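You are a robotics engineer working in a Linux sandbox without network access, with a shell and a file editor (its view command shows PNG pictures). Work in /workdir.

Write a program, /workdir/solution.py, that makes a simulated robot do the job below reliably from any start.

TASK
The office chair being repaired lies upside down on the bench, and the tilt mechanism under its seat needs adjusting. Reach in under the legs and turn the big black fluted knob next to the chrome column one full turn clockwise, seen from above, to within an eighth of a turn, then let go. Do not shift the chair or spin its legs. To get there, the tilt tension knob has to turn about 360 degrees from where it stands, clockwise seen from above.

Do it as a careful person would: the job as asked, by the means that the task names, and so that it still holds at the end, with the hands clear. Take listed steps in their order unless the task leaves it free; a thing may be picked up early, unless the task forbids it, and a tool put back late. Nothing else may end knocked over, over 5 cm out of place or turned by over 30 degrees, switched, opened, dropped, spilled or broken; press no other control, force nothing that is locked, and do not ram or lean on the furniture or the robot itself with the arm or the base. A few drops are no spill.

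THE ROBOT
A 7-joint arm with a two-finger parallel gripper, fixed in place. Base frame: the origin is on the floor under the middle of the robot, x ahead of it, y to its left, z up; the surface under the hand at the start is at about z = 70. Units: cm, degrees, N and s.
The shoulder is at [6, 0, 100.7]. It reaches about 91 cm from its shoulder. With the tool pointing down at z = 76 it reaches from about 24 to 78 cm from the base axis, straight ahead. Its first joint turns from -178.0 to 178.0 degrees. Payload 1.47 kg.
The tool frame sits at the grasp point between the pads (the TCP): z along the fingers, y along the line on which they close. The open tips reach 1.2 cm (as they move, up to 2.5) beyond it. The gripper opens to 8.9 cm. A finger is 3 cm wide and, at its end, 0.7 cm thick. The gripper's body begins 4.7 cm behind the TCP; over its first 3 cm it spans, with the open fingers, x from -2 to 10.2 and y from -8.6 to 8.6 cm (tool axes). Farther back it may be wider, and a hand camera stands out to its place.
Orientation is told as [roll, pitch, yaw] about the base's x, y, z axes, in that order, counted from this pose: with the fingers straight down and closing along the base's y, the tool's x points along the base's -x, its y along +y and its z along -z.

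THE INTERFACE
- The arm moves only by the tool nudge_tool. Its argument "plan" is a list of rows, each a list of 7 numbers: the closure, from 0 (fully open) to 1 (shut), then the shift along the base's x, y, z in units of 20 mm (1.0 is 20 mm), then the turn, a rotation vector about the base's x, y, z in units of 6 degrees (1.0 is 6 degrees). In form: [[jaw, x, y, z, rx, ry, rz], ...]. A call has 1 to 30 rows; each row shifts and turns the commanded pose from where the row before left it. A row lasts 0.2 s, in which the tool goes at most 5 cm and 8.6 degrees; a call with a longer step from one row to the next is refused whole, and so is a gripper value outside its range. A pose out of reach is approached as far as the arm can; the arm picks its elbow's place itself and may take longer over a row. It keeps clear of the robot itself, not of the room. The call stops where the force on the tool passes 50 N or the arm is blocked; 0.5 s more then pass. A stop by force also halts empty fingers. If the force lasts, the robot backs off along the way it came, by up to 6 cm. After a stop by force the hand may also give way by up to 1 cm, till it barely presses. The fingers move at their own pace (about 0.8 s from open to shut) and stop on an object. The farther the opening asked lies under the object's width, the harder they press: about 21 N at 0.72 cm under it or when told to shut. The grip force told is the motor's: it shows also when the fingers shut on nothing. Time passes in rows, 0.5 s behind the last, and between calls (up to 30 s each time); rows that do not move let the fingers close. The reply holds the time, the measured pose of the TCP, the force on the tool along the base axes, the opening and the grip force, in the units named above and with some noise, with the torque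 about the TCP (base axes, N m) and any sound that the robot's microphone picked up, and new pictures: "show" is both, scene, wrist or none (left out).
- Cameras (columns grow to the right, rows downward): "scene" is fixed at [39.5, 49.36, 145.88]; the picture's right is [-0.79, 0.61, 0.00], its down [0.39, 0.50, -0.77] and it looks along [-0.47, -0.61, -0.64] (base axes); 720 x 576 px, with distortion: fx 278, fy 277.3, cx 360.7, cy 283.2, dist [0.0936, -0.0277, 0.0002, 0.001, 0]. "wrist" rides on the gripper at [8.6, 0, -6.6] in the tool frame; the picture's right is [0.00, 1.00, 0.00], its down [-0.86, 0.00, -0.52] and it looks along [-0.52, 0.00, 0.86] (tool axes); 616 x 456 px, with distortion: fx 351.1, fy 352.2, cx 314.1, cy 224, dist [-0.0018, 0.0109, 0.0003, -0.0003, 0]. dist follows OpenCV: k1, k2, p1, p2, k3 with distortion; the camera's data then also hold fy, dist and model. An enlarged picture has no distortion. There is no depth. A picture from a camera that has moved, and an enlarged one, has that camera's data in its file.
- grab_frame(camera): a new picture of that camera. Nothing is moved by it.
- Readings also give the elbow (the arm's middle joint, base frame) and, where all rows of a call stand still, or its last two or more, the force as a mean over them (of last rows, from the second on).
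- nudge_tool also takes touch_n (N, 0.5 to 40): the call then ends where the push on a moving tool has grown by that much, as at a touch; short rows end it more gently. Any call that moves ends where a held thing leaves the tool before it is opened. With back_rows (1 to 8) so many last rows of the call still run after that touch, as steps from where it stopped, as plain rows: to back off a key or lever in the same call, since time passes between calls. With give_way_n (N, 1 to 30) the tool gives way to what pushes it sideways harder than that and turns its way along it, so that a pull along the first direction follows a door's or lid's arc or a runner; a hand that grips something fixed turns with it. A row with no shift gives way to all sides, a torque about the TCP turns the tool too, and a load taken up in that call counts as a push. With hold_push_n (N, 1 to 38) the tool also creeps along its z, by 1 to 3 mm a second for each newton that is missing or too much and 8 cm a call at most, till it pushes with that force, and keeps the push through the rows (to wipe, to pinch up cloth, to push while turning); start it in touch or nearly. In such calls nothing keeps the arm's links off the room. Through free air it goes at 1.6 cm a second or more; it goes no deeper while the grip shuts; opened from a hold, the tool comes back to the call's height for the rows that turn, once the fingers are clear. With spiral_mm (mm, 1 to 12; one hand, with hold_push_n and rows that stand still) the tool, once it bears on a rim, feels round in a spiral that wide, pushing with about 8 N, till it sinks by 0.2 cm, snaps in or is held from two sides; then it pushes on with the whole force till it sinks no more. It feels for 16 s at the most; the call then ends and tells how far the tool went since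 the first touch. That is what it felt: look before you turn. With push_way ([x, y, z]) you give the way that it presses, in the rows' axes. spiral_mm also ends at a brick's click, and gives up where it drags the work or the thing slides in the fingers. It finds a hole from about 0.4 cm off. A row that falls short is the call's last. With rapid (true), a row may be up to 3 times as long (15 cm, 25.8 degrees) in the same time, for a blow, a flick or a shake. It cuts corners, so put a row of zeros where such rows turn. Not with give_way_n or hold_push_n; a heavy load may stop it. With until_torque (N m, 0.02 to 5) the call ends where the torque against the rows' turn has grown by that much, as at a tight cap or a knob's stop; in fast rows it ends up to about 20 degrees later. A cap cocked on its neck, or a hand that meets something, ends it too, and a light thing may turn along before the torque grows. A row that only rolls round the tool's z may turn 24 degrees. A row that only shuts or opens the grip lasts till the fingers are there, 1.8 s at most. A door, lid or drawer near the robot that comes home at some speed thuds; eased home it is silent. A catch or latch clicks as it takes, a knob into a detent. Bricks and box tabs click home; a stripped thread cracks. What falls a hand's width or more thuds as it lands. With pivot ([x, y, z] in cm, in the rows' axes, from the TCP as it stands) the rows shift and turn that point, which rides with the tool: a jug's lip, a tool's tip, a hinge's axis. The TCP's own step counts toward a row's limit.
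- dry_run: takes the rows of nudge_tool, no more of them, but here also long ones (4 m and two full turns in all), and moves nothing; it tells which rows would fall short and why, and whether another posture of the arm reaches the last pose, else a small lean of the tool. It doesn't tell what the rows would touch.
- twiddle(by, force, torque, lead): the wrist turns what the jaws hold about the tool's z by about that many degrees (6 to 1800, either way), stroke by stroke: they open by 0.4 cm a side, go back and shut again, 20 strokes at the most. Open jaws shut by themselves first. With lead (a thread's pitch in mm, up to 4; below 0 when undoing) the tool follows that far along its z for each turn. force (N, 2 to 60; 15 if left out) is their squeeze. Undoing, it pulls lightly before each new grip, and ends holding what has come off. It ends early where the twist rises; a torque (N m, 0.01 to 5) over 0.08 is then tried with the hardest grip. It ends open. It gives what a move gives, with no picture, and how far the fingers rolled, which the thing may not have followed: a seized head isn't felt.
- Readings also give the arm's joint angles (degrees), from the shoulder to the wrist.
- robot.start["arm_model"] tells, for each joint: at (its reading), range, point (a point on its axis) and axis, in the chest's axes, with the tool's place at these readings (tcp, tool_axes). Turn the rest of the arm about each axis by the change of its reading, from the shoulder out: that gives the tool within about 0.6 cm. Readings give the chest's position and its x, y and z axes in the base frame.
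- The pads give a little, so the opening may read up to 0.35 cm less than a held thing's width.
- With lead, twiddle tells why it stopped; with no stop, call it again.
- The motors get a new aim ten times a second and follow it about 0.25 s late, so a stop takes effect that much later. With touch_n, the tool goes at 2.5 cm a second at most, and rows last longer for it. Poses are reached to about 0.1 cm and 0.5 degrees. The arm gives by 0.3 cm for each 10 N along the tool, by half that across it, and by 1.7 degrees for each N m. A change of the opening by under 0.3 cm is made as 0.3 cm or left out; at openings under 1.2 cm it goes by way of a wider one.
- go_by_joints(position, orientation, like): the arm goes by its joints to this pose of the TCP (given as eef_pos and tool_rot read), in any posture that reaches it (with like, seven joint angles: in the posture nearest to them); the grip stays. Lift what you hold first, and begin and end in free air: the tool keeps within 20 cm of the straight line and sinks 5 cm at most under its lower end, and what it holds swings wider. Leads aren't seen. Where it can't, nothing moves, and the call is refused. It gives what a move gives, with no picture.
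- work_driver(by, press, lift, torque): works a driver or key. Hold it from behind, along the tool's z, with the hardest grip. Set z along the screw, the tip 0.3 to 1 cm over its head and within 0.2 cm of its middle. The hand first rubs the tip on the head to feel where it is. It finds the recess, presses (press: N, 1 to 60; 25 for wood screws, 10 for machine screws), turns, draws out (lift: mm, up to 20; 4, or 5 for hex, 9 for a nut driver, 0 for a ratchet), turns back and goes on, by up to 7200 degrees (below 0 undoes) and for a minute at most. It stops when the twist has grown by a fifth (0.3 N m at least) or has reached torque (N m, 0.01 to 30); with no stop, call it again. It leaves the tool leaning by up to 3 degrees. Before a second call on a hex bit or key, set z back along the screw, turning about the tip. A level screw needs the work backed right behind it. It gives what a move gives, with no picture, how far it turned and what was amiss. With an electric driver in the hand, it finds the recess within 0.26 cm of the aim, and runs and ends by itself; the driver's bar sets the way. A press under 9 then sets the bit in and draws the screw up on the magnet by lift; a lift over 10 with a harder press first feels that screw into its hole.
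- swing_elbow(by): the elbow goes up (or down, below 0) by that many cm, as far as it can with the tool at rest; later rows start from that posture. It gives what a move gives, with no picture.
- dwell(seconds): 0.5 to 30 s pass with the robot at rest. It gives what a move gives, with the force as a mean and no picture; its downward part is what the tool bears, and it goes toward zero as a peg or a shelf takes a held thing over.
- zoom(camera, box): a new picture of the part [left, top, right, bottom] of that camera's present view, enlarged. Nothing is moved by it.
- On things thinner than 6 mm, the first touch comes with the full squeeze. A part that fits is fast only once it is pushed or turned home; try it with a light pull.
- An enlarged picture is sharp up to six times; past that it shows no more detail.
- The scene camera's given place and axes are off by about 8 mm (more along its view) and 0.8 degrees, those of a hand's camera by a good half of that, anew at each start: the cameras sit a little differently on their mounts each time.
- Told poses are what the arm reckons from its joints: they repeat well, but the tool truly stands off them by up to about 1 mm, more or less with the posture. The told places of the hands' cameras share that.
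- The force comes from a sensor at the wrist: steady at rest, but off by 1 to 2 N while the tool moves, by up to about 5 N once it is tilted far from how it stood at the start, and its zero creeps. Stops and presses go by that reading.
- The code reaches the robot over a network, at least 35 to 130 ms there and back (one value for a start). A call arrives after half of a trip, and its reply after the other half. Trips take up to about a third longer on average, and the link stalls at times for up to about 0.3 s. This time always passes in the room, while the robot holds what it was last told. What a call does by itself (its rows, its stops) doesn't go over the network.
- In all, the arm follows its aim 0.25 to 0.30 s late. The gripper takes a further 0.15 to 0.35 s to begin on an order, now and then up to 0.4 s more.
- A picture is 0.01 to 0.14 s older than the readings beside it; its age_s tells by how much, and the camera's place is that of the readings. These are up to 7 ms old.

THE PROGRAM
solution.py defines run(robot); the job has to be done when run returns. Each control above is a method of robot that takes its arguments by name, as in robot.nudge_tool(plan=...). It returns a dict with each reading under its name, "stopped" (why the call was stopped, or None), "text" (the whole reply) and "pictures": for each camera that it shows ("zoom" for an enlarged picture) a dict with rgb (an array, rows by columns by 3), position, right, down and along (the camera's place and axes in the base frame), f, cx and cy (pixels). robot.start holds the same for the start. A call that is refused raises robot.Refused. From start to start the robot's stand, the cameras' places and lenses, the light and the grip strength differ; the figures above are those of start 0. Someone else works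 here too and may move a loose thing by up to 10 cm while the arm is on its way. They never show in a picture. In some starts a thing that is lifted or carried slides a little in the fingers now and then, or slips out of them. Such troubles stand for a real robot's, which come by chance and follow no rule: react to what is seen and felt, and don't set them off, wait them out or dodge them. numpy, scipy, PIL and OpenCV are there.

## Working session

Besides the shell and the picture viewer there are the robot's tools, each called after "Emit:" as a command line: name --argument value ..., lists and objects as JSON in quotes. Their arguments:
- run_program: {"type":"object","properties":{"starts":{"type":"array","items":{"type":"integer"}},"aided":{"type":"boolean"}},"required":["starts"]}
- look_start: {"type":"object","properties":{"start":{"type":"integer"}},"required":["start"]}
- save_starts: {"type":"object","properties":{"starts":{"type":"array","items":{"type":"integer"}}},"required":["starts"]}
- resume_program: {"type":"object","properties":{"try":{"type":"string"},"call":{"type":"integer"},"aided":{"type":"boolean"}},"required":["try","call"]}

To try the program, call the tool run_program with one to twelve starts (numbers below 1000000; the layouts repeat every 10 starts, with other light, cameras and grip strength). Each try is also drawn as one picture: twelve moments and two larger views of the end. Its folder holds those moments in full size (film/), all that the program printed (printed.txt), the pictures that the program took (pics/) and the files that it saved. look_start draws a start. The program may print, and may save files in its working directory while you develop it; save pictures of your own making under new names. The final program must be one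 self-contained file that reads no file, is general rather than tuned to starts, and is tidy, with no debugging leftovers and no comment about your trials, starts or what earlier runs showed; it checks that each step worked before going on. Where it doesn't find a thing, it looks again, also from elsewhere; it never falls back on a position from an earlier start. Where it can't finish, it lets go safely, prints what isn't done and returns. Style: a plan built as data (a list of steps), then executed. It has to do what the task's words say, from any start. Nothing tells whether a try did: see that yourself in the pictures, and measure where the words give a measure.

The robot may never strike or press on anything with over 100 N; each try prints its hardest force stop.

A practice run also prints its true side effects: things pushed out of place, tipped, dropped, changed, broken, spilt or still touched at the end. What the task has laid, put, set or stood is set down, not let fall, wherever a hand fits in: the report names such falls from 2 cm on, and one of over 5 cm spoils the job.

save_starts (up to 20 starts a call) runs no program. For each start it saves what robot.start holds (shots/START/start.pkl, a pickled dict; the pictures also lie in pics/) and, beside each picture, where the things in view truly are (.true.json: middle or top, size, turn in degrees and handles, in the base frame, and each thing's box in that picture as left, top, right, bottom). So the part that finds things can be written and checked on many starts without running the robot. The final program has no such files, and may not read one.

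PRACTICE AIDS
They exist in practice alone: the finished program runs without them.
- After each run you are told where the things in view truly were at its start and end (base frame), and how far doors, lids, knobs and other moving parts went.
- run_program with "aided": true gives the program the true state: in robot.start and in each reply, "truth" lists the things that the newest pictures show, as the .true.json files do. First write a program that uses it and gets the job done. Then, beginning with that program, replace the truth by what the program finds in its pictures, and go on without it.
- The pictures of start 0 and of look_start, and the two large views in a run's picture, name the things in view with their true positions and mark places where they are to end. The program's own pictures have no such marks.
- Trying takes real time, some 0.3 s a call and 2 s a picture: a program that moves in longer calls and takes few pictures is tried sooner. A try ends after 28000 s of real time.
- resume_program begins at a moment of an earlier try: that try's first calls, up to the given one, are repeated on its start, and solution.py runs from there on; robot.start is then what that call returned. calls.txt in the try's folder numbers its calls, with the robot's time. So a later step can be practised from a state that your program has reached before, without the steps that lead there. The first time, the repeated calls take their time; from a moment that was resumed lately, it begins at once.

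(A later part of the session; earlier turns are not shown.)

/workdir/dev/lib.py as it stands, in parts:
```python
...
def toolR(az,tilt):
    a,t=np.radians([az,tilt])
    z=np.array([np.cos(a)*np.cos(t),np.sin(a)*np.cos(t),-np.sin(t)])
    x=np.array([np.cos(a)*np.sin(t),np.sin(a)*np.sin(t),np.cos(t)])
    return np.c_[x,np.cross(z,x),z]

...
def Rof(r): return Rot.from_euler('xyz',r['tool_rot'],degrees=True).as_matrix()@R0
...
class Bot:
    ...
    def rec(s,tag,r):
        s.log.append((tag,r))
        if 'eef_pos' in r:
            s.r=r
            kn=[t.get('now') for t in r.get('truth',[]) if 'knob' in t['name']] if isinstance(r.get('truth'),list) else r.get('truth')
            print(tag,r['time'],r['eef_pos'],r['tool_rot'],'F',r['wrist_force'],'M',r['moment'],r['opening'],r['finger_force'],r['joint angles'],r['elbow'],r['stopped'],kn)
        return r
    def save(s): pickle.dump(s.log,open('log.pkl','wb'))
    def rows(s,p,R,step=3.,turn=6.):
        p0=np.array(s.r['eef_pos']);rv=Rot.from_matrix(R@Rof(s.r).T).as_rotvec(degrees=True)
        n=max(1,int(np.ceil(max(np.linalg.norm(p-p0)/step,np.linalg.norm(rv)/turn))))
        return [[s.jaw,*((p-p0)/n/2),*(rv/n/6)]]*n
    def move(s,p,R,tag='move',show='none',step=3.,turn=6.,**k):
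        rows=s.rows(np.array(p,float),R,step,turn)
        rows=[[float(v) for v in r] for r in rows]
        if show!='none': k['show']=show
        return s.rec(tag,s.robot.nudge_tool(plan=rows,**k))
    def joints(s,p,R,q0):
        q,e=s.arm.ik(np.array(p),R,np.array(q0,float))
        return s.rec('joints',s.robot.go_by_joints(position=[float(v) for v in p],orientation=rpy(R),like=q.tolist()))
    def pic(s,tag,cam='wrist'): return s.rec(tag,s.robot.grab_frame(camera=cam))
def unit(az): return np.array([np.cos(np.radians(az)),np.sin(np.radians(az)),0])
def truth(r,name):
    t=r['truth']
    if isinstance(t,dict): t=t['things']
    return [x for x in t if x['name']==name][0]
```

Emit:
run_program --starts '[2,0]' --aided true

```text
start 2: the program ran to its end; ended at 19 s after 12 calls; force stops 0; side effects: none; picture: runs/002_start2/film.png
truly, at the start (base frame, cm): tilt tension knob middle [83.5, -0.3, 86.4], turned to 720.0 degrees (shut 0.0, open 2160.0); castor middle [59.2, -1.0, 122.9], turned -90.0 degrees; third castor wheel middle [59.2, -1.3, 124.5], turned to -0.0 degrees (shut 0.0, open 360.0); five-star base middle [85.8, -8.5, 116.8], turned to -0.0 degrees (shut 0.0, open 360.0); gas lift column middle [85.8, -8.5, 109.0], slid to 6.92 (shut 0.0, open 10.0); castor middle [86.0, 18.1, 122.9], turned -90.0 degrees; fourth castor wheel middle [86.0, 17.8, 124.5], turned to -0.0 degrees (shut 0.0, open 360.0)
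truly, at the end (base frame, cm): tilt tension knob middle [83.5, -0.3, 86.4], turned to 720.0 degrees (shut 0.0, open 2160.0); gas lift socket middle [85.0, -5.7, 84.9], turned to -0.0 degrees (shut 0.0, open 12.0); near left plate screw middle [75.7, -0.4, 76.7], turned -75.0 degrees; lever keeper screw middle [81.6, -11.4, 79.2], turned to 0.0 degrees (shut 0.0, open 1080.0); keeper tab washer middle [81.9, -11.1, 78.9], turned to -0.0 degrees (shut 0.0, open 180.0); tilt mechanism middle [85.7, -8.0, 79.3], turned -75.0 degrees; upturned chair seat middle [82.1, -7.1, 73.5], turned -75.0 degrees; gas lift column middle [85.8, -8.5, 109.0], slid to 6.92 (shut 0.0, open 10.0); near right plate screw middle [81.0, -19.7, 76.7], turned -75.0 degrees; five-star base middle [85.8, -8.5, 116.8], turned to -0.0 degrees (shut 0.0, open 360.0); castor middle [59.2, -1.0, 122.9], turned -90.0 degrees; third castor wheel middle [59.2, -1.3, 124.5], turned to -0.0 degrees (shut 0.0, open 360.0); castor middle [86.0, 18.1, 122.9], turned -90.0 degrees; fourth castor wheel middle [86.0, 17.8, 124.5], turned to -0.0 degrees (shut 0.0, open 360.0); height lever rod middle [71.1, -37.7, 70.8], turned -103.0 degrees
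truly, parts that move: tilt tension knob turns from 0 (shut) to 2160 (open) degrees: 720 at the start, 720 to 720 on the way, 720 at the end; third castor wheel turns from 0 (shut) to 360 (open) degrees: -0 at the start, -0 to -0 on the way, -0 at the end; five-star base turns from 0 (shut) to 360 (open) degrees: -0 at the start, -0 to -0 on the way, -0 at the end; gas lift column slides from 0 (shut) to 100 (open) mm: 69.2 at the start, 69.2 to 69.2 on the way, 69.2 at the end; fourth castor wheel turns from 0 (shut) to 360 (open) degrees: -0 at the start, -0 to -0 on the way, -0 at the end; gas lift socket turns from 0 (shut) to 12 (open) degrees: -0 at the start, -0 to -0 on the way, -0 at the end; lever keeper screw turns from 0 (shut) to 1080 (open) degrees: 0 at the start, 0 to 0 on the way, 0 at the end; keeper tab washer turns from 0 (shut) to 180 (open) degrees: -0 at the start, -0 to -0 on the way, -0 at the end
 {'name': 'gas lift column', 'centre': [85.8, -8.5, 109.0], 'moves': 'slides', 'axis': [0.0, 0.0, 1.0], 'now': 6.92, 'shut_open': [0.0, 10.0]}, {'name': 'castor', 'centre': [86.0, 18.1, 122.9], 'size': [4.5, 1.8, 7.1], 'yaw': -90.0, 'tilt': 0, 'foot_top_z': [119.3, 126.4]}, {'name': 'fourth castor wheel', 'centre': [86.0, 17.8, 124.5], 'moves': 'turns', 'axis': [1.0, 0.0, 0.0], 'pivot': [86.0, 17.8, 124.5], 'now': -0.0, 'shut_open': [0.0, 360.0]}]
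move 1.2 [38.57, 4.94, 114.28] [0.0, -0.2, -0.1] F [-0.1, -0.4, -0.1] M [0.06, 0.0, 0.01] 8.87 0.1 [78.0, -43.3, -40.6, 111.5, -27.4, 102.4, -140.3] [5.81, -17.5, 124.79] None [720.0]
joints 5.3 [49.02, -0.17, 99.01] [-0.1, 75.2, 179.9] F [-0.3, 0.2, 0.0] M [0.02, 0.04, -0.01] 8.87 0.0 [6.1, -3.6, -6.5, 173.2, -0.2, -64.8, -0.4] [9.38, -0.19, 130.3] None [720.0]
move 7.8 [51.98, -0.09, 96.98] [-34.3, 89.8, 145.3] F [-0.3, 0.4, 0.0] M [0.02, 0.06, -0.05] 8.87 0.0 [58.6, 50.9, -61.7, 161.1, 6.8, -94.7, 44.1] [22.59, 18.29, 117.31] None [720.0]
move 9.4 [53.95, -0.28, 95.97] [179.5, 70.3, -0.6] F [-0.6, 0.1, -0.1] M [0.02, 0.08, -0.03] 8.87 0.0 [63.5, 89.7, -60.2, 147.7, 45.3, -93.1, 74.3] [23.18, 24.21, 98.2] None [720.0]
move 11.2 [49.78, 13.88, 97.71] [-1.6, 83.5, 173.7] F [-0.2, 0.3, -0.3] M [0.02, 0.01, -0.03] 8.87 0.1 [116.6, 59.3, -77.2, 165.3, 28.8, -46.7, 50.2] [-1.0, 25.4, 114.72] None [720.0]
move 13.8 [49.2, -16.01, 98.16] [1.8, 80.2, -173.5] F [0.1, -0.7, 0.5] M [0.03, 0.14, 0.09] 8.87 0.1 [13.0, 33.5, -61.8, 151.5, -47.3, -94.7, 27.1] [24.79, -0.4, 123.82] None [720.0]
move 15.8 [58.51, -0.13, 94.35] [-0.1, 75.1, 179.7] F [-0.1, 0.1, 0.0] M [0.01, 0.05, -0.01] 8.87 0.1 [35.9, 25.2, -39.3, 153.0, -4.8, -68.9, 16.8] [21.0, 6.82, 125.5] None [720.0]
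move 17.3 [67.49, -0.32, 92.33] [-0.5, 64.9, 179.2] F [-0.4, 0.1, 0.0] M [0.02, 0.01, 0.0] 8.87 0.1 [30.8, 29.2, -37.7, 134.8, -13.8, -46.1, 24.5] [22.99, 6.4, 124.3] None [720.0]
move 18.5 [73.47, -0.2, 91.41] [0.4, 60.1, 179.9] F [-0.4, -0.1, 0.1] M [0.03, 0.02, 0.02] 8.87 0.1 [23.1, 33.7, -31.7, 120.2, -20.9, -33.4, 30.6] [25.39, 5.3, 122.59] None [720.0]
time: 18.5
eef_pos: [73.47, -0.2, 91.41]
tool_rot: [0.4, 60.1, 179.9]
wrist_force: [-0.4, -0.1, 0.1]
moment: [0.03, 0.02, 0.02]
opening: 8.87
finger_force: 0.1
joint angles: [23.1, 33.7, -31.7, 120.2, -20.9, -33.4, 30.6]
elbow: [25.39, 5.3, 122.59]
joints allow a turn about the tool's z of: [320.0, -320.0]
chest position: [0.01, -0.0, 100.72]
chest axes: [[1.0, 0.0, 0.0], [0.0, 1.0, 0.0], [0.0, 0.0, 1.0]]

start 0: the program ran to its end; ended at 19 s after 12 calls; force stops 0; side effects: none; picture: runs/002_start0/film.png
truly, at the start (base frame, cm): tilt tension knob middle [58.9, -66.3, 86.4], turned to 720.0 degrees (shut 0.0, open 2160.0); third castor wheel middle [41.0, -49.9, 124.5], turned to -0.0 degrees (shut 0.0, open 360.0); castor middle [41.2, -49.6, 122.9], turned -135.0 degrees; worn castor middle [26.0, -78.8, 122.9], turned -135.0 degrees; worn castor wheel middle [25.8, -79.1, 124.5], turned to -0.0 degrees (shut 0.0, open 360.0)
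truly, at the end (base frame, cm): tilt tension knob middle [58.9, -66.3, 86.4], turned to 720.0 degrees (shut 0.0, open 2160.0); near left plate screw middle [53.2, -60.9, 76.7], turned -119.0 degrees; gas lift socket middle [56.1, -71.2, 84.9], turned to -0.0 degrees (shut 0.0, open 12.0); lever keeper screw middle [49.6, -72.8, 79.2], turned to 0.0 degrees (shut 0.0, open 1080.0); keeper tab washer middle [50.1, -72.8, 78.9], turned to -0.0 degrees (shut 0.0, open 180.0); tilt mechanism middle [54.9, -73.3, 79.3], turned -119.0 degrees; upturned chair seat middle [53.0, -70.1, 73.5], turned -119.0 degrees; far left plate screw middle [66.5, -68.3, 76.7], turned -119.0 degrees; gas lift column middle [54.7, -73.7, 109.0], slid to 6.92 (shut 0.0, open 10.0); near right plate screw middle [43.4, -78.3, 76.7], turned -119.0 degrees; five-star base middle [54.7, -73.7, 116.8], turned to -0.0 degrees (shut 0.0, open 360.0); castor middle [41.2, -49.6, 122.9], turned -135.0 degrees; third castor wheel middle [41.0, -49.9, 124.5], turned to -0.0 degrees (shut 0.0, open 360.0); height lever rod middle [23.7, -84.0, 70.8], turned -148.0 degrees
truly, parts that move: tilt tension knob turns from 0 (shut) to 2160 (open) degrees: 720 at the start, 720 to 720 on the way, 720 at the end; third castor wheel turns from 0 (shut) to 360 (open) degrees: -0 at the start, -0 to -0 on the way, -0 at the end; worn castor wheel turns from 0 (shut) to 360 (open) degrees: -0 at the start, -0 to -0 on the way, -0 at the end; tool drawer slides from 0 (shut) to 330 (open) mm: 0 at the start, 0 to 0 on the way, 0 at the end; gas lift socket turns from 0 (shut) to 12 (open) degrees: -0 at the start, -0 to -0 on the way, -0 at the end; lever keeper screw turns from 0 (shut) to 1080 (open) degrees: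 0 at the start, 0 to 0 on the way, 0 at the end; keeper tab washer turns from 0 (shut) to 180 (open) degrees: -0 at the start, -0 to -0 on the way, -0 at the end; gas lift column slides from 0 (shut) to 100 (open) mm: 69.2 at the start, 69.2 to 69.2 on the way, 69.2 at the end
centre': [41.2, -49.6, 122.9], 'size': [4.5, 1.8, 7.1], 'yaw': -135.0, 'tilt': 0, 'foot_top_z': [119.3, 126.4]}, {'name': 'worn castor', 'centre': [26.0, -78.8, 122.9], 'size': [4.5, 1.8, 7.1], 'yaw': -135.0, 'tilt': 0, 'foot_top_z': [119.3, 126.4]}, {'name': 'worn castor wheel', 'centre': [25.8, -79.1, 124.5], 'moves': 'turns', 'axis': [0.71, -0.71, 0.0], 'pivot': [25.8, -79.1, 124.5], 'now': -0.0, 'shut_open': [0.0, 360.0]}]
move 1.4 [4.81, -32.94, 119.15] [0.0, 0.0, 0.0] F [0.0, -0.1, 0.0] M [0.02, -0.01, 0.0] 8.88 0.1 [-91.2, -23.3, -0.6, 102.3, -0.2, 101.0, 88.2] [6.1, 6.8, 129.69] None [720.0]
joints 5.4 [32.88, -33.59, 99.01] [0.7, 74.9, 129.4] F [-0.3, 0.0, -0.3] M [0.05, -0.12, 0.09] 8.88 0.1 [-52.8, -4.1, 1.5, 173.2, 0.0, -64.0, -0.1] [7.99, -2.39, 130.31] None [720.0]
move 8.0 [34.61, -35.95, 96.99] [-45.6, 89.6, 83.0] F [-0.4, -0.3, -0.8] M [0.01, -0.17, 0.13] 8.88 0.0 [10.2, 56.0, -65.6, 161.3, 6.7, -94.4, 50.4] [32.01, -0.19, 115.29] None [720.0]
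move 9.5 [35.94, -37.52, 96.0] [179.8, 69.8, -51.4] F [-0.2, 0.0, -0.3] M [0.06, -0.15, 0.09] 8.88 0.1 [12.9, 90.9, -60.3, 147.5, 46.4, -92.3, 75.1] [35.48, 2.08, 97.58] None [720.0]
move 11.3 [45.17, -24.01, 97.92] [0.4, 80.1, 123.6] F [0.1, 0.1, -0.3] M [0.03, -0.13, 0.05] 8.88 0.1 [74.0, 61.2, -83.3, 165.2, 24.8, -35.8, 52.2] [18.21, 23.5, 114.3] None [720.0]
move 14.1 [20.73, -43.6, 98.08] [1.7, 80.4, 135.5] F [-0.3, 0.1, -0.2] M [0.06, -0.11, 0.08] 8.88 0.0 [-38.8, 33.4, -61.0, 151.5, -47.3, -94.9, 26.7] [17.31, -15.01, 123.8] None [720.0]
move 16.4 [43.23, -46.68, 94.36] [-0.4, 74.9, 127.8] F [0.1, -0.1, -0.3] M [0.04, -0.11, 0.04] 8.88 0.1 [-18.6, 32.0, -37.7, 138.7, -5.6, -60.8, 21.1] [23.0, -9.09, 123.31] None [720.0]
move 17.9 [48.95, -53.84, 92.47] [-0.6, 64.8, 128.3] F [-0.2, 0.1, -0.1] M [0.05, -0.08, 0.05] 8.88 0.0 [-28.5, 36.7, -31.8, 117.7, -18.1, -38.4, 29.8] [23.2, -12.5, 121.48] None [720.0]
move 19.1 [52.7, -58.48, 91.34] [0.8, 60.0, 129.0] F [-0.3, 0.0, -0.1] M [0.06, -0.09, 0.09] 8.88 0.1 [-38.1, 42.2, -22.9, 100.8, -26.2, -24.3, 35.3] [23.0, -15.91, 119.21] None [720.0]
time: 19.1
eef_pos: [52.7, -58.48, 91.34]
tool_rot: [0.8, 60.0, 129.0]
wrist_force: [-0.3, 0.0, -0.1]
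moment: [0.06, -0.09, 0.09]
opening: 8.88
finger_force: 0.1
joint angles: [-38.1, 42.2, -22.9, 100.8, -26.2, -24.3, 35.3]
elbow: [23.0, -15.91, 119.21]
joints allow a turn about the tool's z of: [340.0, -340.0]
chest position: [-0.01, -0.0, 100.69]
chest axes: [[1.0, 0.0, 0.0], [0.0, 1.0, 0.0], [0.0, 0.0, 1.0]]
```

```bash
cd /workdir; ls runs/002_start2 runs/002_start2/pics; cat runs/002_start2/calls.txt; cat > dev/mont.py <<'E'
import sys,pickle,numpy as np,cv2
from PIL import Image
def mont(ims,cols,out,w=None,gamma=1):
    w=w or max(i.shape[1] for i in ims)
    ims=[cv2.resize(i,(w,int(i.shape[0]*w/i.shape[1])),interpolation=cv2.INTER_AREA if w<i.shape[1] else cv2.INTER_CUBIC) for i in ims]
    h=max(i.shape[0] for i in ims);rows=-(-len(ims)//cols)
    M=np.zeros((rows*h,cols*w,3),np.uint8)
    for k,i in enumerate(ims):
        if i.ndim==2: i=np.dstack([i]*3)
        M[k//cols*h:k//cols*h+i.shape[0],k%cols*w:k%cols*w+w]=i
    if gamma!=1: M=(255*(M/255.)**gamma).astype(np.uint8)
    Image.fromarray(M).save(out)
if __name__=='__main__':
    L=pickle.load(open(sys.argv[1]+'/log.pkl','rb'))
    ims=[p['rgb'] for t,r in L[1:] for c,p in r.get('pictures',{}).items()]
    mont(ims,int(sys.argv[2]) if len(sys.argv)>2 else 3,'/workdir/dev/z.png',int(sys.argv[3]) if len(sys.argv)>3 else 616)
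E
python3 dev/mont.py runs/002_start2
```

```text
runs/002_start2:
calls.txt
film
film.png
log.pkl
pics
printed.txt
solution.py

runs/002_start2/pics:
000_scene.json
000_scene.png
000_wrist.json
000_wrist.png
004_wrist.json
004_wrist.png
005_scene.json
005_scene.png
006_wrist.json
006_wrist.png
007_wrist.json
007_wrist.png
008_wrist.json
008_wrist.png
010_wrist.json
010_wrist.png
011_wrist.json
011_wrist.png
012_wrist.json
012_wrist.png
014_scene.json
014_scene.png
014_wrist.json
014_wrist.png
015_zoom.json
015_zoom.png
1 1.2 s nudge_tool
2 5.3 s go_by_joints
3 5.3 s grab_frame
4 5.4 s grab_frame
5 7.8 s nudge_tool
6 9.4 s nudge_tool
7 11.2 s nudge_tool
8 13.8 s nudge_tool
9 15.8 s nudge_tool
10 17.3 s nudge_tool
11 18.5 s nudge_tool
12 18.6 s zoom
```

View /workdir/dev/z.png

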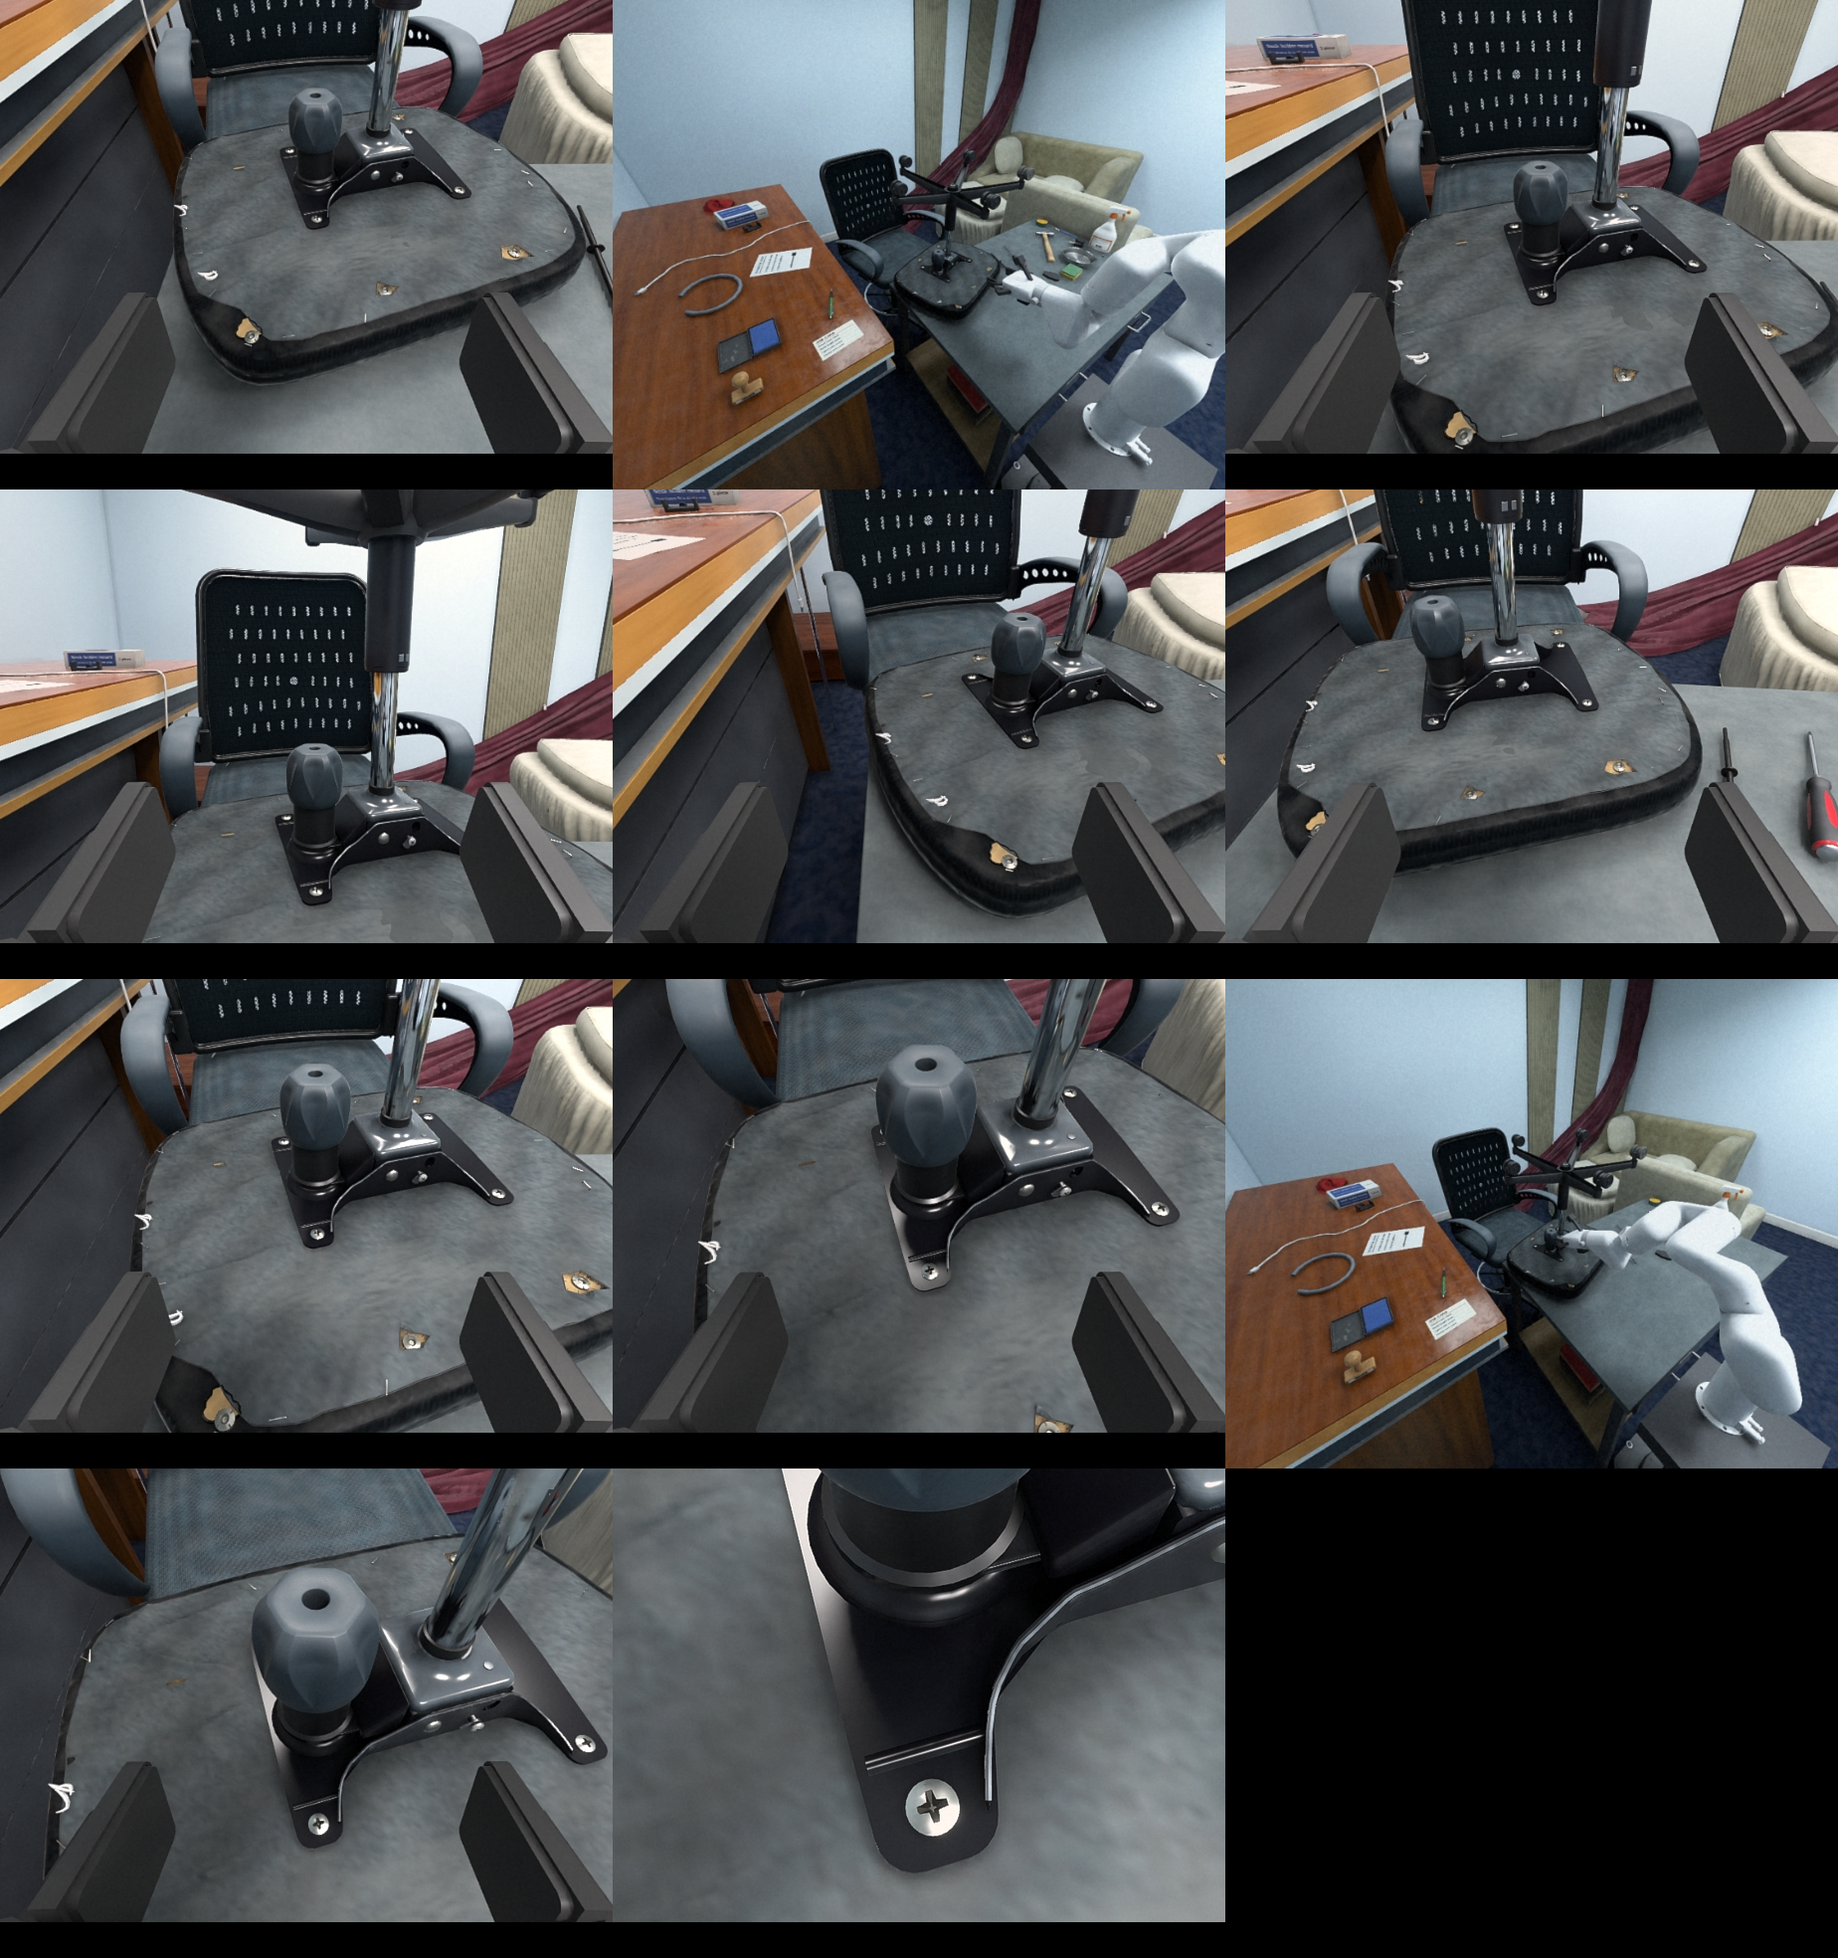

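View /workdir/runs/002_start2/film.png

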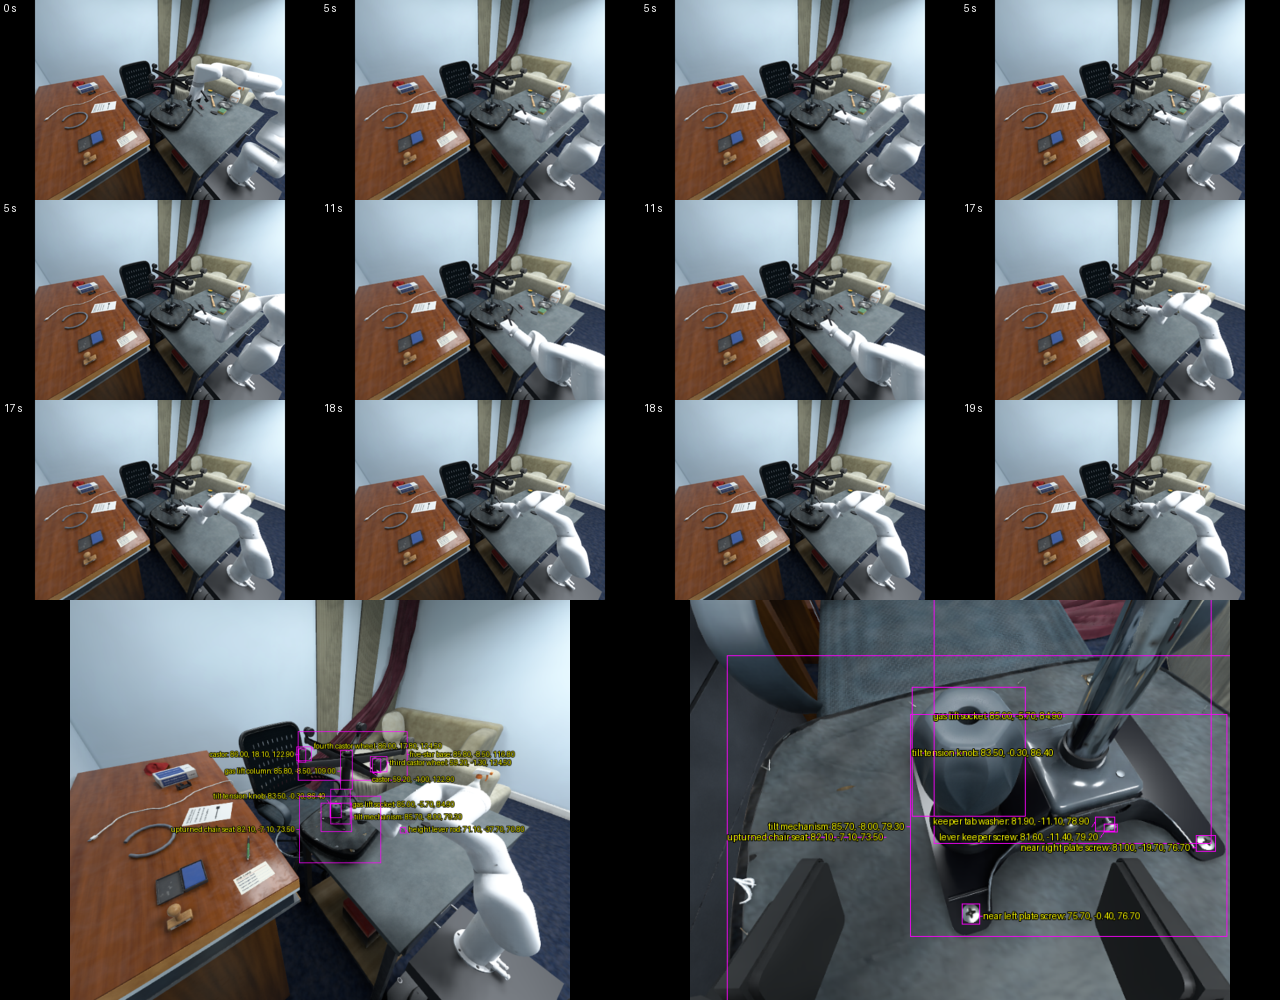

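```bash
cd /workdir/dev; cat > vis.py <<'E'
import numpy as np,cv2,pickle
from mont import mont
def project(pic,P):
    d=np.asarray(P,float)-pic['position']
    z=d@pic['along'];x=d@pic['right']/z;y=d@pic['down']/z
    k=pic.get('dist',np.zeros(5));r2=x*x+y*y;g=1+r2*(k[0]+r2*(k[1]+r2*k[4]))
    xd=x*g+2*k[2]*x*y+k[3]*(r2+2*x*x);yd=y*g+k[2]*(r2+2*y*y)+2*k[3]*x*y
    return np.stack([pic['cx']+pic['f']*xd,pic['cy']+pic.get('fy',pic['f'])*yd],-1)
def sample(pic,P,img=None):
    uv=project(pic,P).astype(np.float32)
    return cv2.remap(pic['rgb'] if img is None else img,uv[...,0],uv[...,1],cv2.INTER_CUBIC)
def ray(pic,u,v):
    K=np.array([[pic['f'],0,pic['cx']],[0,pic.get('fy',pic['f']),pic['cy']],[0,0,1]])
    x,y=cv2.undistortPoints(np.array([[[u,v]]],float),K,pic.get('dist',np.zeros(5)))[0,0]
    d=pic['along']+x*pic['right']+y*pic['down'];return d/np.linalg.norm(d)
def tri(os,ds):
    A=sum(np.eye(3)-np.outer(d,d) for d in ds);b=sum((np.eye(3)-np.outer(d,d))@o for o,d in zip(os,ds))
    return np.linalg.solve(A,b)
def wrists(run):
    L=pickle.load(open(f'/workdir/runs/{run}/log.pkl','rb'))
    return [r['pictures']['wrist'] for t,r in L if 'wrist' in r.get('pictures',{})]
E
cat > t2.py <<'E'
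from vis import *
np.set_printoptions(precision=2,suppress=True)
W=wrists('002_start2')[1:]
uv=[(317,96),(316,168),(316,260),(411,130),(208,113),(317,95),(314,85),(317,131)]
P=tri([w['position'] for w in W],[ray(w,*p) for w,p in zip(W,uv)]);print(P,[project(w,P)-p for w,p in zip(W,uv)])
g=np.linspace(-4,4,300);X,Y=np.meshgrid(g,g)
ims=[sample(w,P+np.stack([-Y,-X,0*X],-1)) for w in W]
# side view: plane through axis facing camera
for w in W:
    d=P-w['position'];d[2]=0;d/=np.linalg.norm(d);s=np.array([d[1],-d[0],0])
    ims.append(sample(w,P+1.5*(X[...,None]*s+(-Y[...,None]-3)*np.array([0,0,1.]))))
mont(ims,4,'z.png',400,0.7)
E
python3 t2.py
```

```text
[83.56 -0.57 90.07] [array([-0.33,  0.83]), array([-0.21, -0.5 ]), array([-0.45, -2.33]), array([-1.35,  0.33]), array([0.3 , 0.22]), array([0.43, 0.81]), array([1.71, 1.84]), array([1.7 , 0.27])]
```

View /workdir/dev/z.png

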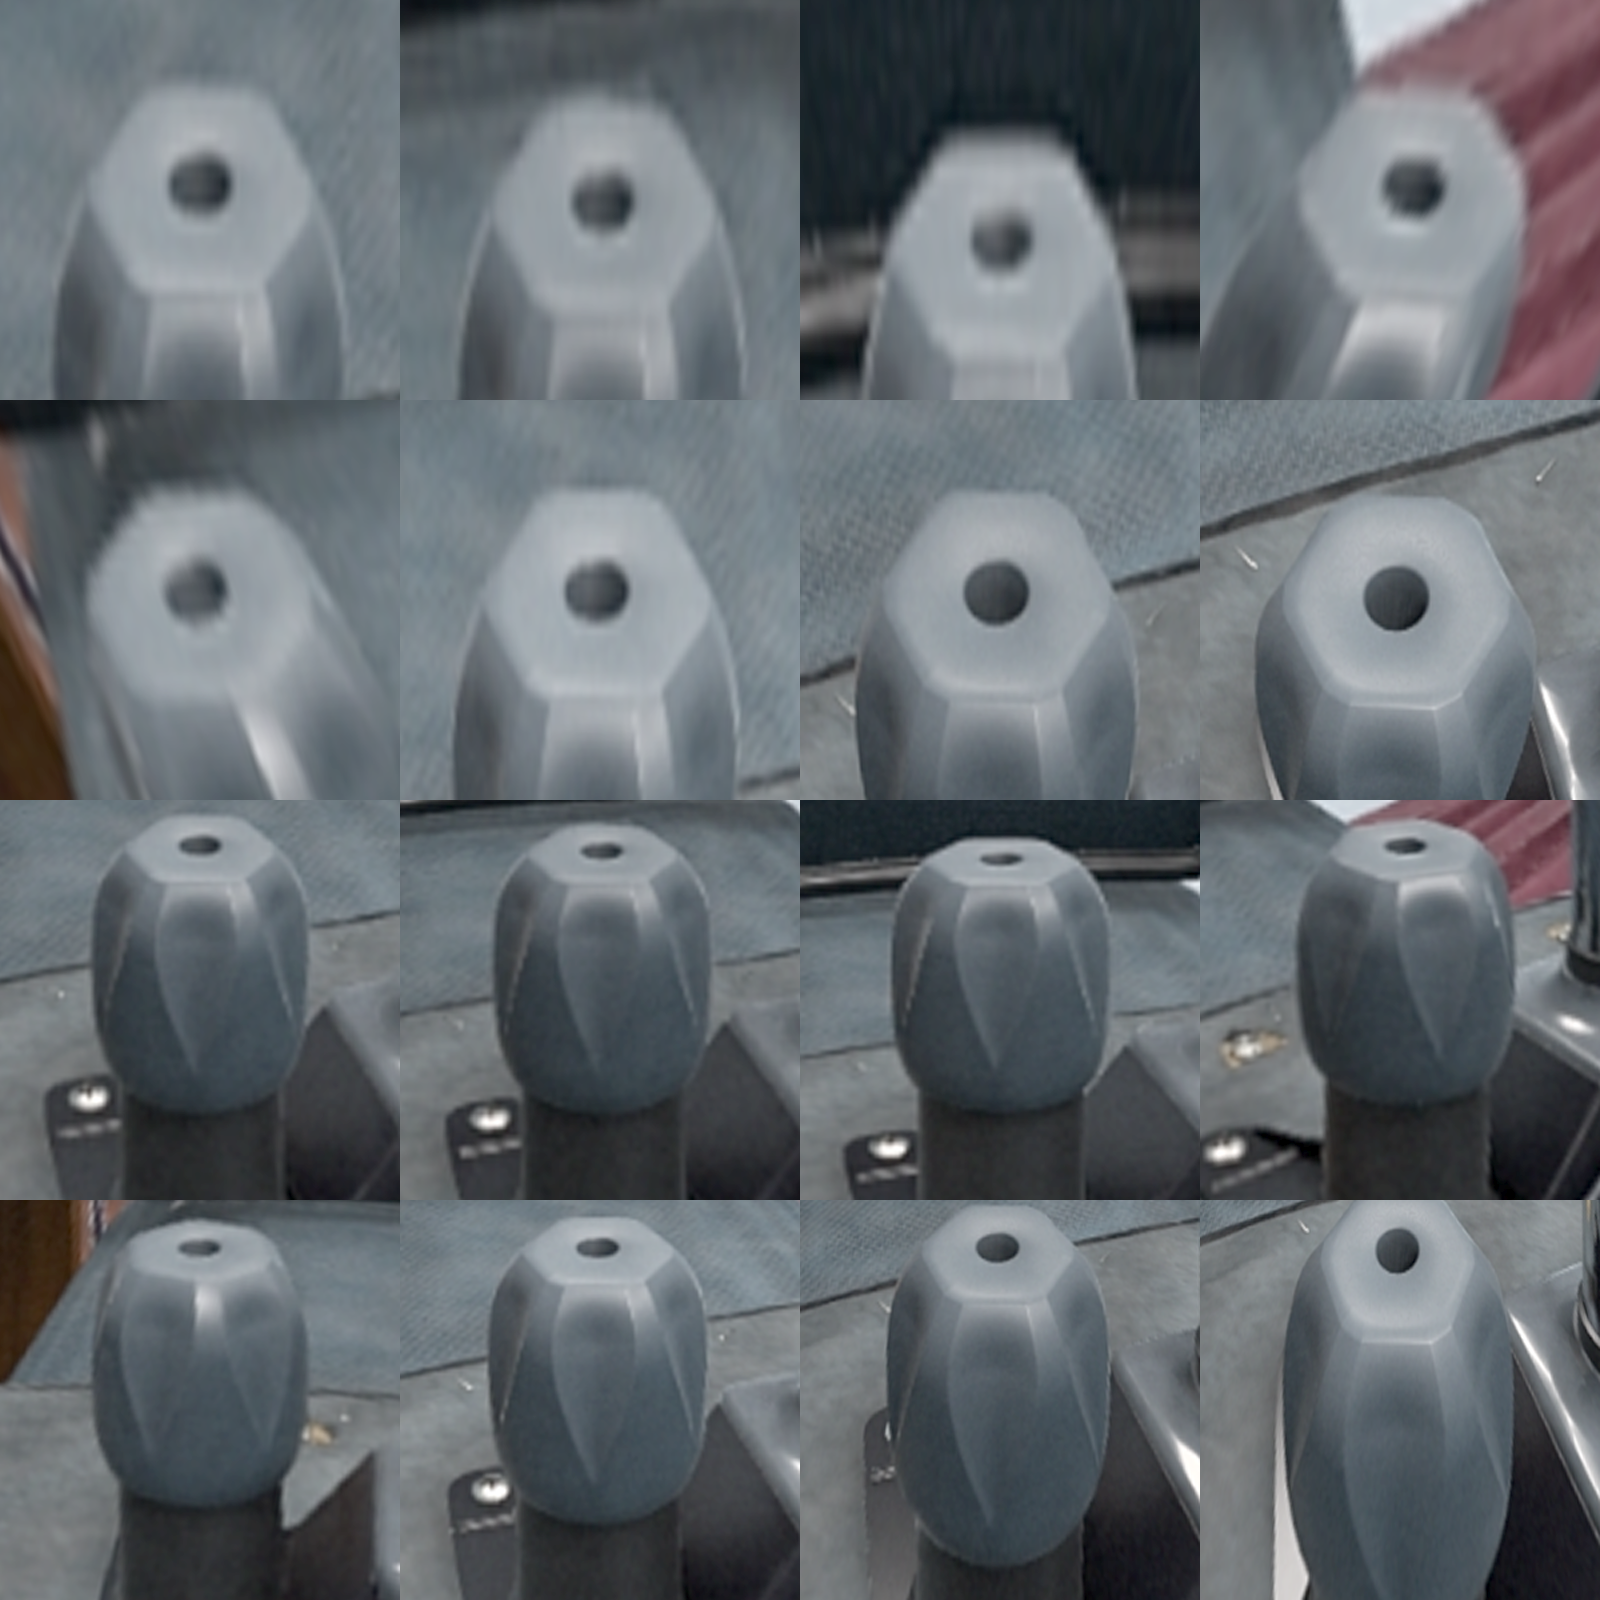

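```bash
cd /workdir; cat > dev/ex2.py <<'E'
def run(robot):
    b=Bot(robot)
    try:
        K=np.array(truth(robot.start,'tilt tension knob')['centre'])
        S=np.array([6.,0,0]);az=np.degrees(np.arctan2(K[1],K[0]-6))
        chair=-45 if az<-30 else 0
        p=np.array(b.r['eef_pos']);d=p-S;r=np.hypot(*d[:2])
        if r>33: p[:2]=S[:2]+d[:2]*33/r; b.move(p,Rof(b.r))
        b.joints(S+unit(az)*45+[0,0,99],toolR(az,20),[az,-10,0,165,0,-45,0])
        b.pic('s0')
        T=30;a0=chair+10;a1=a0-45
        G=K+[0,0,0.3]
        def pose(a,back=0.3): return G-toolR(a,T)[:,2]*back,toolR(a,T)
        b.move(*pose(a0,14),show='wrist')
        b.move(*pose(a0,6),show='wrist')
        b.move(*pose(a0),show='both',step=1,touch_n=8)
        def arc(f,t,tag,**k):
            n=int(np.ceil(abs(t-f)/5));rows=[];p0=np.array(b.r['eef_pos']);Ra=Rof(b.r)
            for i in range(1,n+1):
                p,R=pose(f+(t-f)*i/n)
                rows.append([float(v) for v in [b.jaw,*((p-p0)/2),*(Rot.from_matrix(R@Ra.T).as_rotvec(degrees=True)/6)]]);p0,Ra=p,R
            b.rec(tag,robot.nudge_tool(plan=rows,show='wrist',**k))
        for i in range(8):
            b.jaw=1;b.rec('shut',robot.nudge_tool(plan=[[1,0,0,0,0,0,0]],show='wrist'))
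            if i<2:
                arc(a0,a0-15,'turn');arc(a0-15,a0-30,'turn');arc(a0-30,a1,'turn')
            else: arc(a0,a1,'turn')
            if i==0: b.pic('sc','scene')
            b.jaw=0;b.rec('open',robot.nudge_tool(plan=[[0,0,0,0,0,0,0]],show='wrist'))
            if i<7: arc(a1,a0,'back')
        b.move(*pose(a1,14),show='wrist')
        print(b.r['text'])
    finally: b.save()
E
cat dev/lib.py dev/ex2.py > solution.py
```

```text
(no output)
```

Emit:
run_program --starts '[3]' --aided true

```text
start 3: the program crashed; ended at 12 s after 8 calls; force stops 0; side effects: tension knob is still touched; picture: runs/003_start3/film.png
truly, at the start (base frame, cm): tilt tension knob middle [58.9, -66.3, 86.4], turned to 720.0 degrees (shut 0.0, open 2160.0); castor middle [41.2, -49.6, 122.9], turned -135.0 degrees; third castor wheel middle [41.0, -49.9, 124.5], turned to -0.0 degrees (shut 0.0, open 360.0)
truly, at the end (base frame, cm): tilt tension knob middle [58.9, -66.3, 86.4], turned to 711.9 degrees (shut 0.0, open 2160.0); gas lift socket middle [56.2, -71.2, 84.9], turned to -0.0 degrees (shut 0.0, open 12.0); tilt mechanism middle [55.0, -73.3, 79.3], turned -120.0 degrees; lever keeper screw middle [49.7, -72.8, 79.2], turned to 0.0 degrees (shut 0.0, open 1080.0); keeper screw thread middle [50.0, -73.0, 79.2], slid to 0.0 (shut 0.0, open 0.2); keeper tab washer middle [50.2, -72.8, 78.9], turned to -0.0 degrees (shut 0.0, open 180.0); upturned chair seat middle [53.1, -70.1, 73.5], turned -120.0 degrees; far left plate screw middle [66.5, -68.4, 76.7], turned -120.0 degrees; gas lift column middle [54.7, -73.8, 109.0], slid to 6.94 (shut 0.0, open 10.0); near right plate screw middle [43.4, -78.3, 76.7], turned -120.0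 degrees; five-star base middle [54.7, -73.8, 116.8], turned to 0.1 degrees (shut 0.0, open 360.0); castor middle [41.3, -49.7, 122.9], turned -135.0 degrees; third castor wheel middle [41.0, -49.9, 124.5], turned to -0.0 degrees (shut 0.0, open 360.0); height lever rod middle [23.7, -84.0, 70.8], turned -148.0 degrees
truly, parts that move: tilt tension knob turns from 0 (shut) to 2160 (open) degrees: 720 at the start, 711.9 to 720 on the way, 711.9 at the end; third castor wheel turns from 0 (shut) to 360 (open) degrees: -0 at the start, -0 to -0 on the way, -0 at the end; tool drawer slides from 0 (shut) to 330 (open) mm: 0 at the start, 0 to 0 on the way, 0 at the end; gas lift socket turns from 0 (shut) to 12 (open) degrees: -0 at the start, -0 to -0 on the way, -0 at the end; gas lift column slides from 0 (shut) to 100 (open) mm: 69.2 at the start, 69.2 to 69.4 on the way, 69.4 at the end; lever keeper screw turns from 0 (shut) to 1080 (open) degrees: 0 at the start, 0 to 0 on the way, 0 at the end; keeper tab washer turns from 0 (shut) to 180 (open) degrees: -0 at the start, -0 to -0 on the way, -0 at the end; five-star base turns from 0 (shut) to 360 (open) degrees: -0 at the start, -0 to 0.1 on the way, 0.1 at the end
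move 1.2 [4.68, -32.93, 113.27] [-0.1, 0.0, 0.0] F [0.0, 0.0, 0.1] M [-0.01, -0.01, 0.0] 8.88 0.0 [-91.5, -27.1, -0.5, 115.4, -0.2, 91.6, 88.0] [6.2, 8.7, 129.21] None [720.0]
joints 4.9 [34.09, -35.17, 99.02] [-0.3, 69.8, 128.4] F [-0.6, 4.0, -3.1] M [-0.54, -0.27, -0.32] 8.88 0.1 [-53.9, -8.2, 2.1, 169.7, -0.8, -51.4, 0.7] [6.79, -0.68, 130.39] None [720.0]
move 7.6 [48.91, -59.49, 93.81] [-0.1, 60.4, 144.7] F [-1.5, 2.9, -2.7] M [-0.42, -0.38, -0.22] 8.88 0.1 [-80.2, 44.1, 16.3, 87.3, -85.5, -21.8, 57.4] [11.51, -23.4, 118.29] None [720.0]
move 8.9 [54.71, -63.2, 89.56] [0.2, 59.7, 145.2] F [-1.3, 2.7, -2.2] M [-0.39, -0.31, -0.23] 8.88 0.0 [-60.4, 66.8, -10.9, 43.1, -106.1, -32.1, 102.3] [19.41, -25.7, 107.49] None [720.0]
move 10.0 [55.27, -63.56, 89.24] [0.3, 60.0, 145.2] F [-1.2, 2.7, -2.5] M [-0.39, -0.33, -0.22] 8.88 0.0 [-58.1, 74.5, -23.2, 29.0, -103.1, -36.8, 113.1] [19.9, -26.22, 103.91] None [720.0]
shut 11.7 [54.63, -63.94, 89.65] [0.9, 60.1, 145.5] F [-16.0, 10.8, 2.9] M [-0.49, -0.43, -0.28] 0.0 22.1 [-58.7, 74.2, -23.2, 28.9, -103.1, -37.1, 112.8] [19.6, -26.28, 104.0] None [711.9]
Traceback (most recent call last):
  File "solution.py", line 88, in run
    arc(a0,a0-15,'turn');arc(a0-15,a0-30,'turn');arc(a0-30,a1,'turn')
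    ~~~^^^^^^^^^^^^^^^^^
  File "solution.py", line 84, in arc
    b.rec(tag,robot.nudge_tool(plan=rows,show='wrist',**k))
              ~~~~~~~~~~~~~~~~^^^^^^^^^^^^^^^^^^^^^^^^^^^^
Refused: row 1 steps farther than a row can; nothing moved
```

```bash
cd /workdir; cat $(ls -d runs/* | tail -1)/printed.txt
```

```text
move 1.2 [4.68, -32.93, 113.27] [-0.1, 0.0, 0.0] F [0.0, 0.0, 0.1] M [-0.01, -0.01, 0.0] 8.88 0.0 [-91.5, -27.1, -0.5, 115.4, -0.2, 91.6, 88.0] [6.2, 8.7, 129.21] None [720.0]
joints 4.9 [34.09, -35.17, 99.02] [-0.3, 69.8, 128.4] F [-0.6, 4.0, -3.1] M [-0.54, -0.27, -0.32] 8.88 0.1 [-53.9, -8.2, 2.1, 169.7, -0.8, -51.4, 0.7] [6.79, -0.68, 130.39] None [720.0]
move 7.6 [48.91, -59.49, 93.81] [-0.1, 60.4, 144.7] F [-1.5, 2.9, -2.7] M [-0.42, -0.38, -0.22] 8.88 0.1 [-80.2, 44.1, 16.3, 87.3, -85.5, -21.8, 57.4] [11.51, -23.4, 118.29] None [720.0]
move 8.9 [54.71, -63.2, 89.56] [0.2, 59.7, 145.2] F [-1.3, 2.7, -2.2] M [-0.39, -0.31, -0.23] 8.88 0.0 [-60.4, 66.8, -10.9, 43.1, -106.1, -32.1, 102.3] [19.41, -25.7, 107.49] None [720.0]
move 10.0 [55.27, -63.56, 89.24] [0.3, 60.0, 145.2] F [-1.2, 2.7, -2.5] M [-0.39, -0.33, -0.22] 8.88 0.0 [-58.1, 74.5, -23.2, 29.0, -103.1, -36.8, 113.1] [19.9, -26.22, 103.91] None [720.0]
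shut 11.7 [54.63, -63.94, 89.65] [0.9, 60.1, 145.5] F [-16.0, 10.8, 2.9] M [-0.49, -0.43, -0.28] 0.0 22.1 [-58.7, 74.2, -23.2, 28.9, -103.1, -37.1, 112.8] [19.6, -26.28, 104.0] None [711.9]
Traceback (most recent call last):
  File "solution.py", line 88, in run
    arc(a0,a0-15,'turn');arc(a0-15,a0-30,'turn');arc(a0-30,a1,'turn')
    ~~~^^^^^^^^^^^^^^^^^
  File "solution.py", line 84, in arc
    b.rec(tag,robot.nudge_tool(plan=rows,show='wrist',**k))
              ~~~~~~~~~~~~~~~~^^^^^^^^^^^^^^^^^^^^^^^^^^^^
Refused: row 1 steps farther than a row can; nothing moved
```

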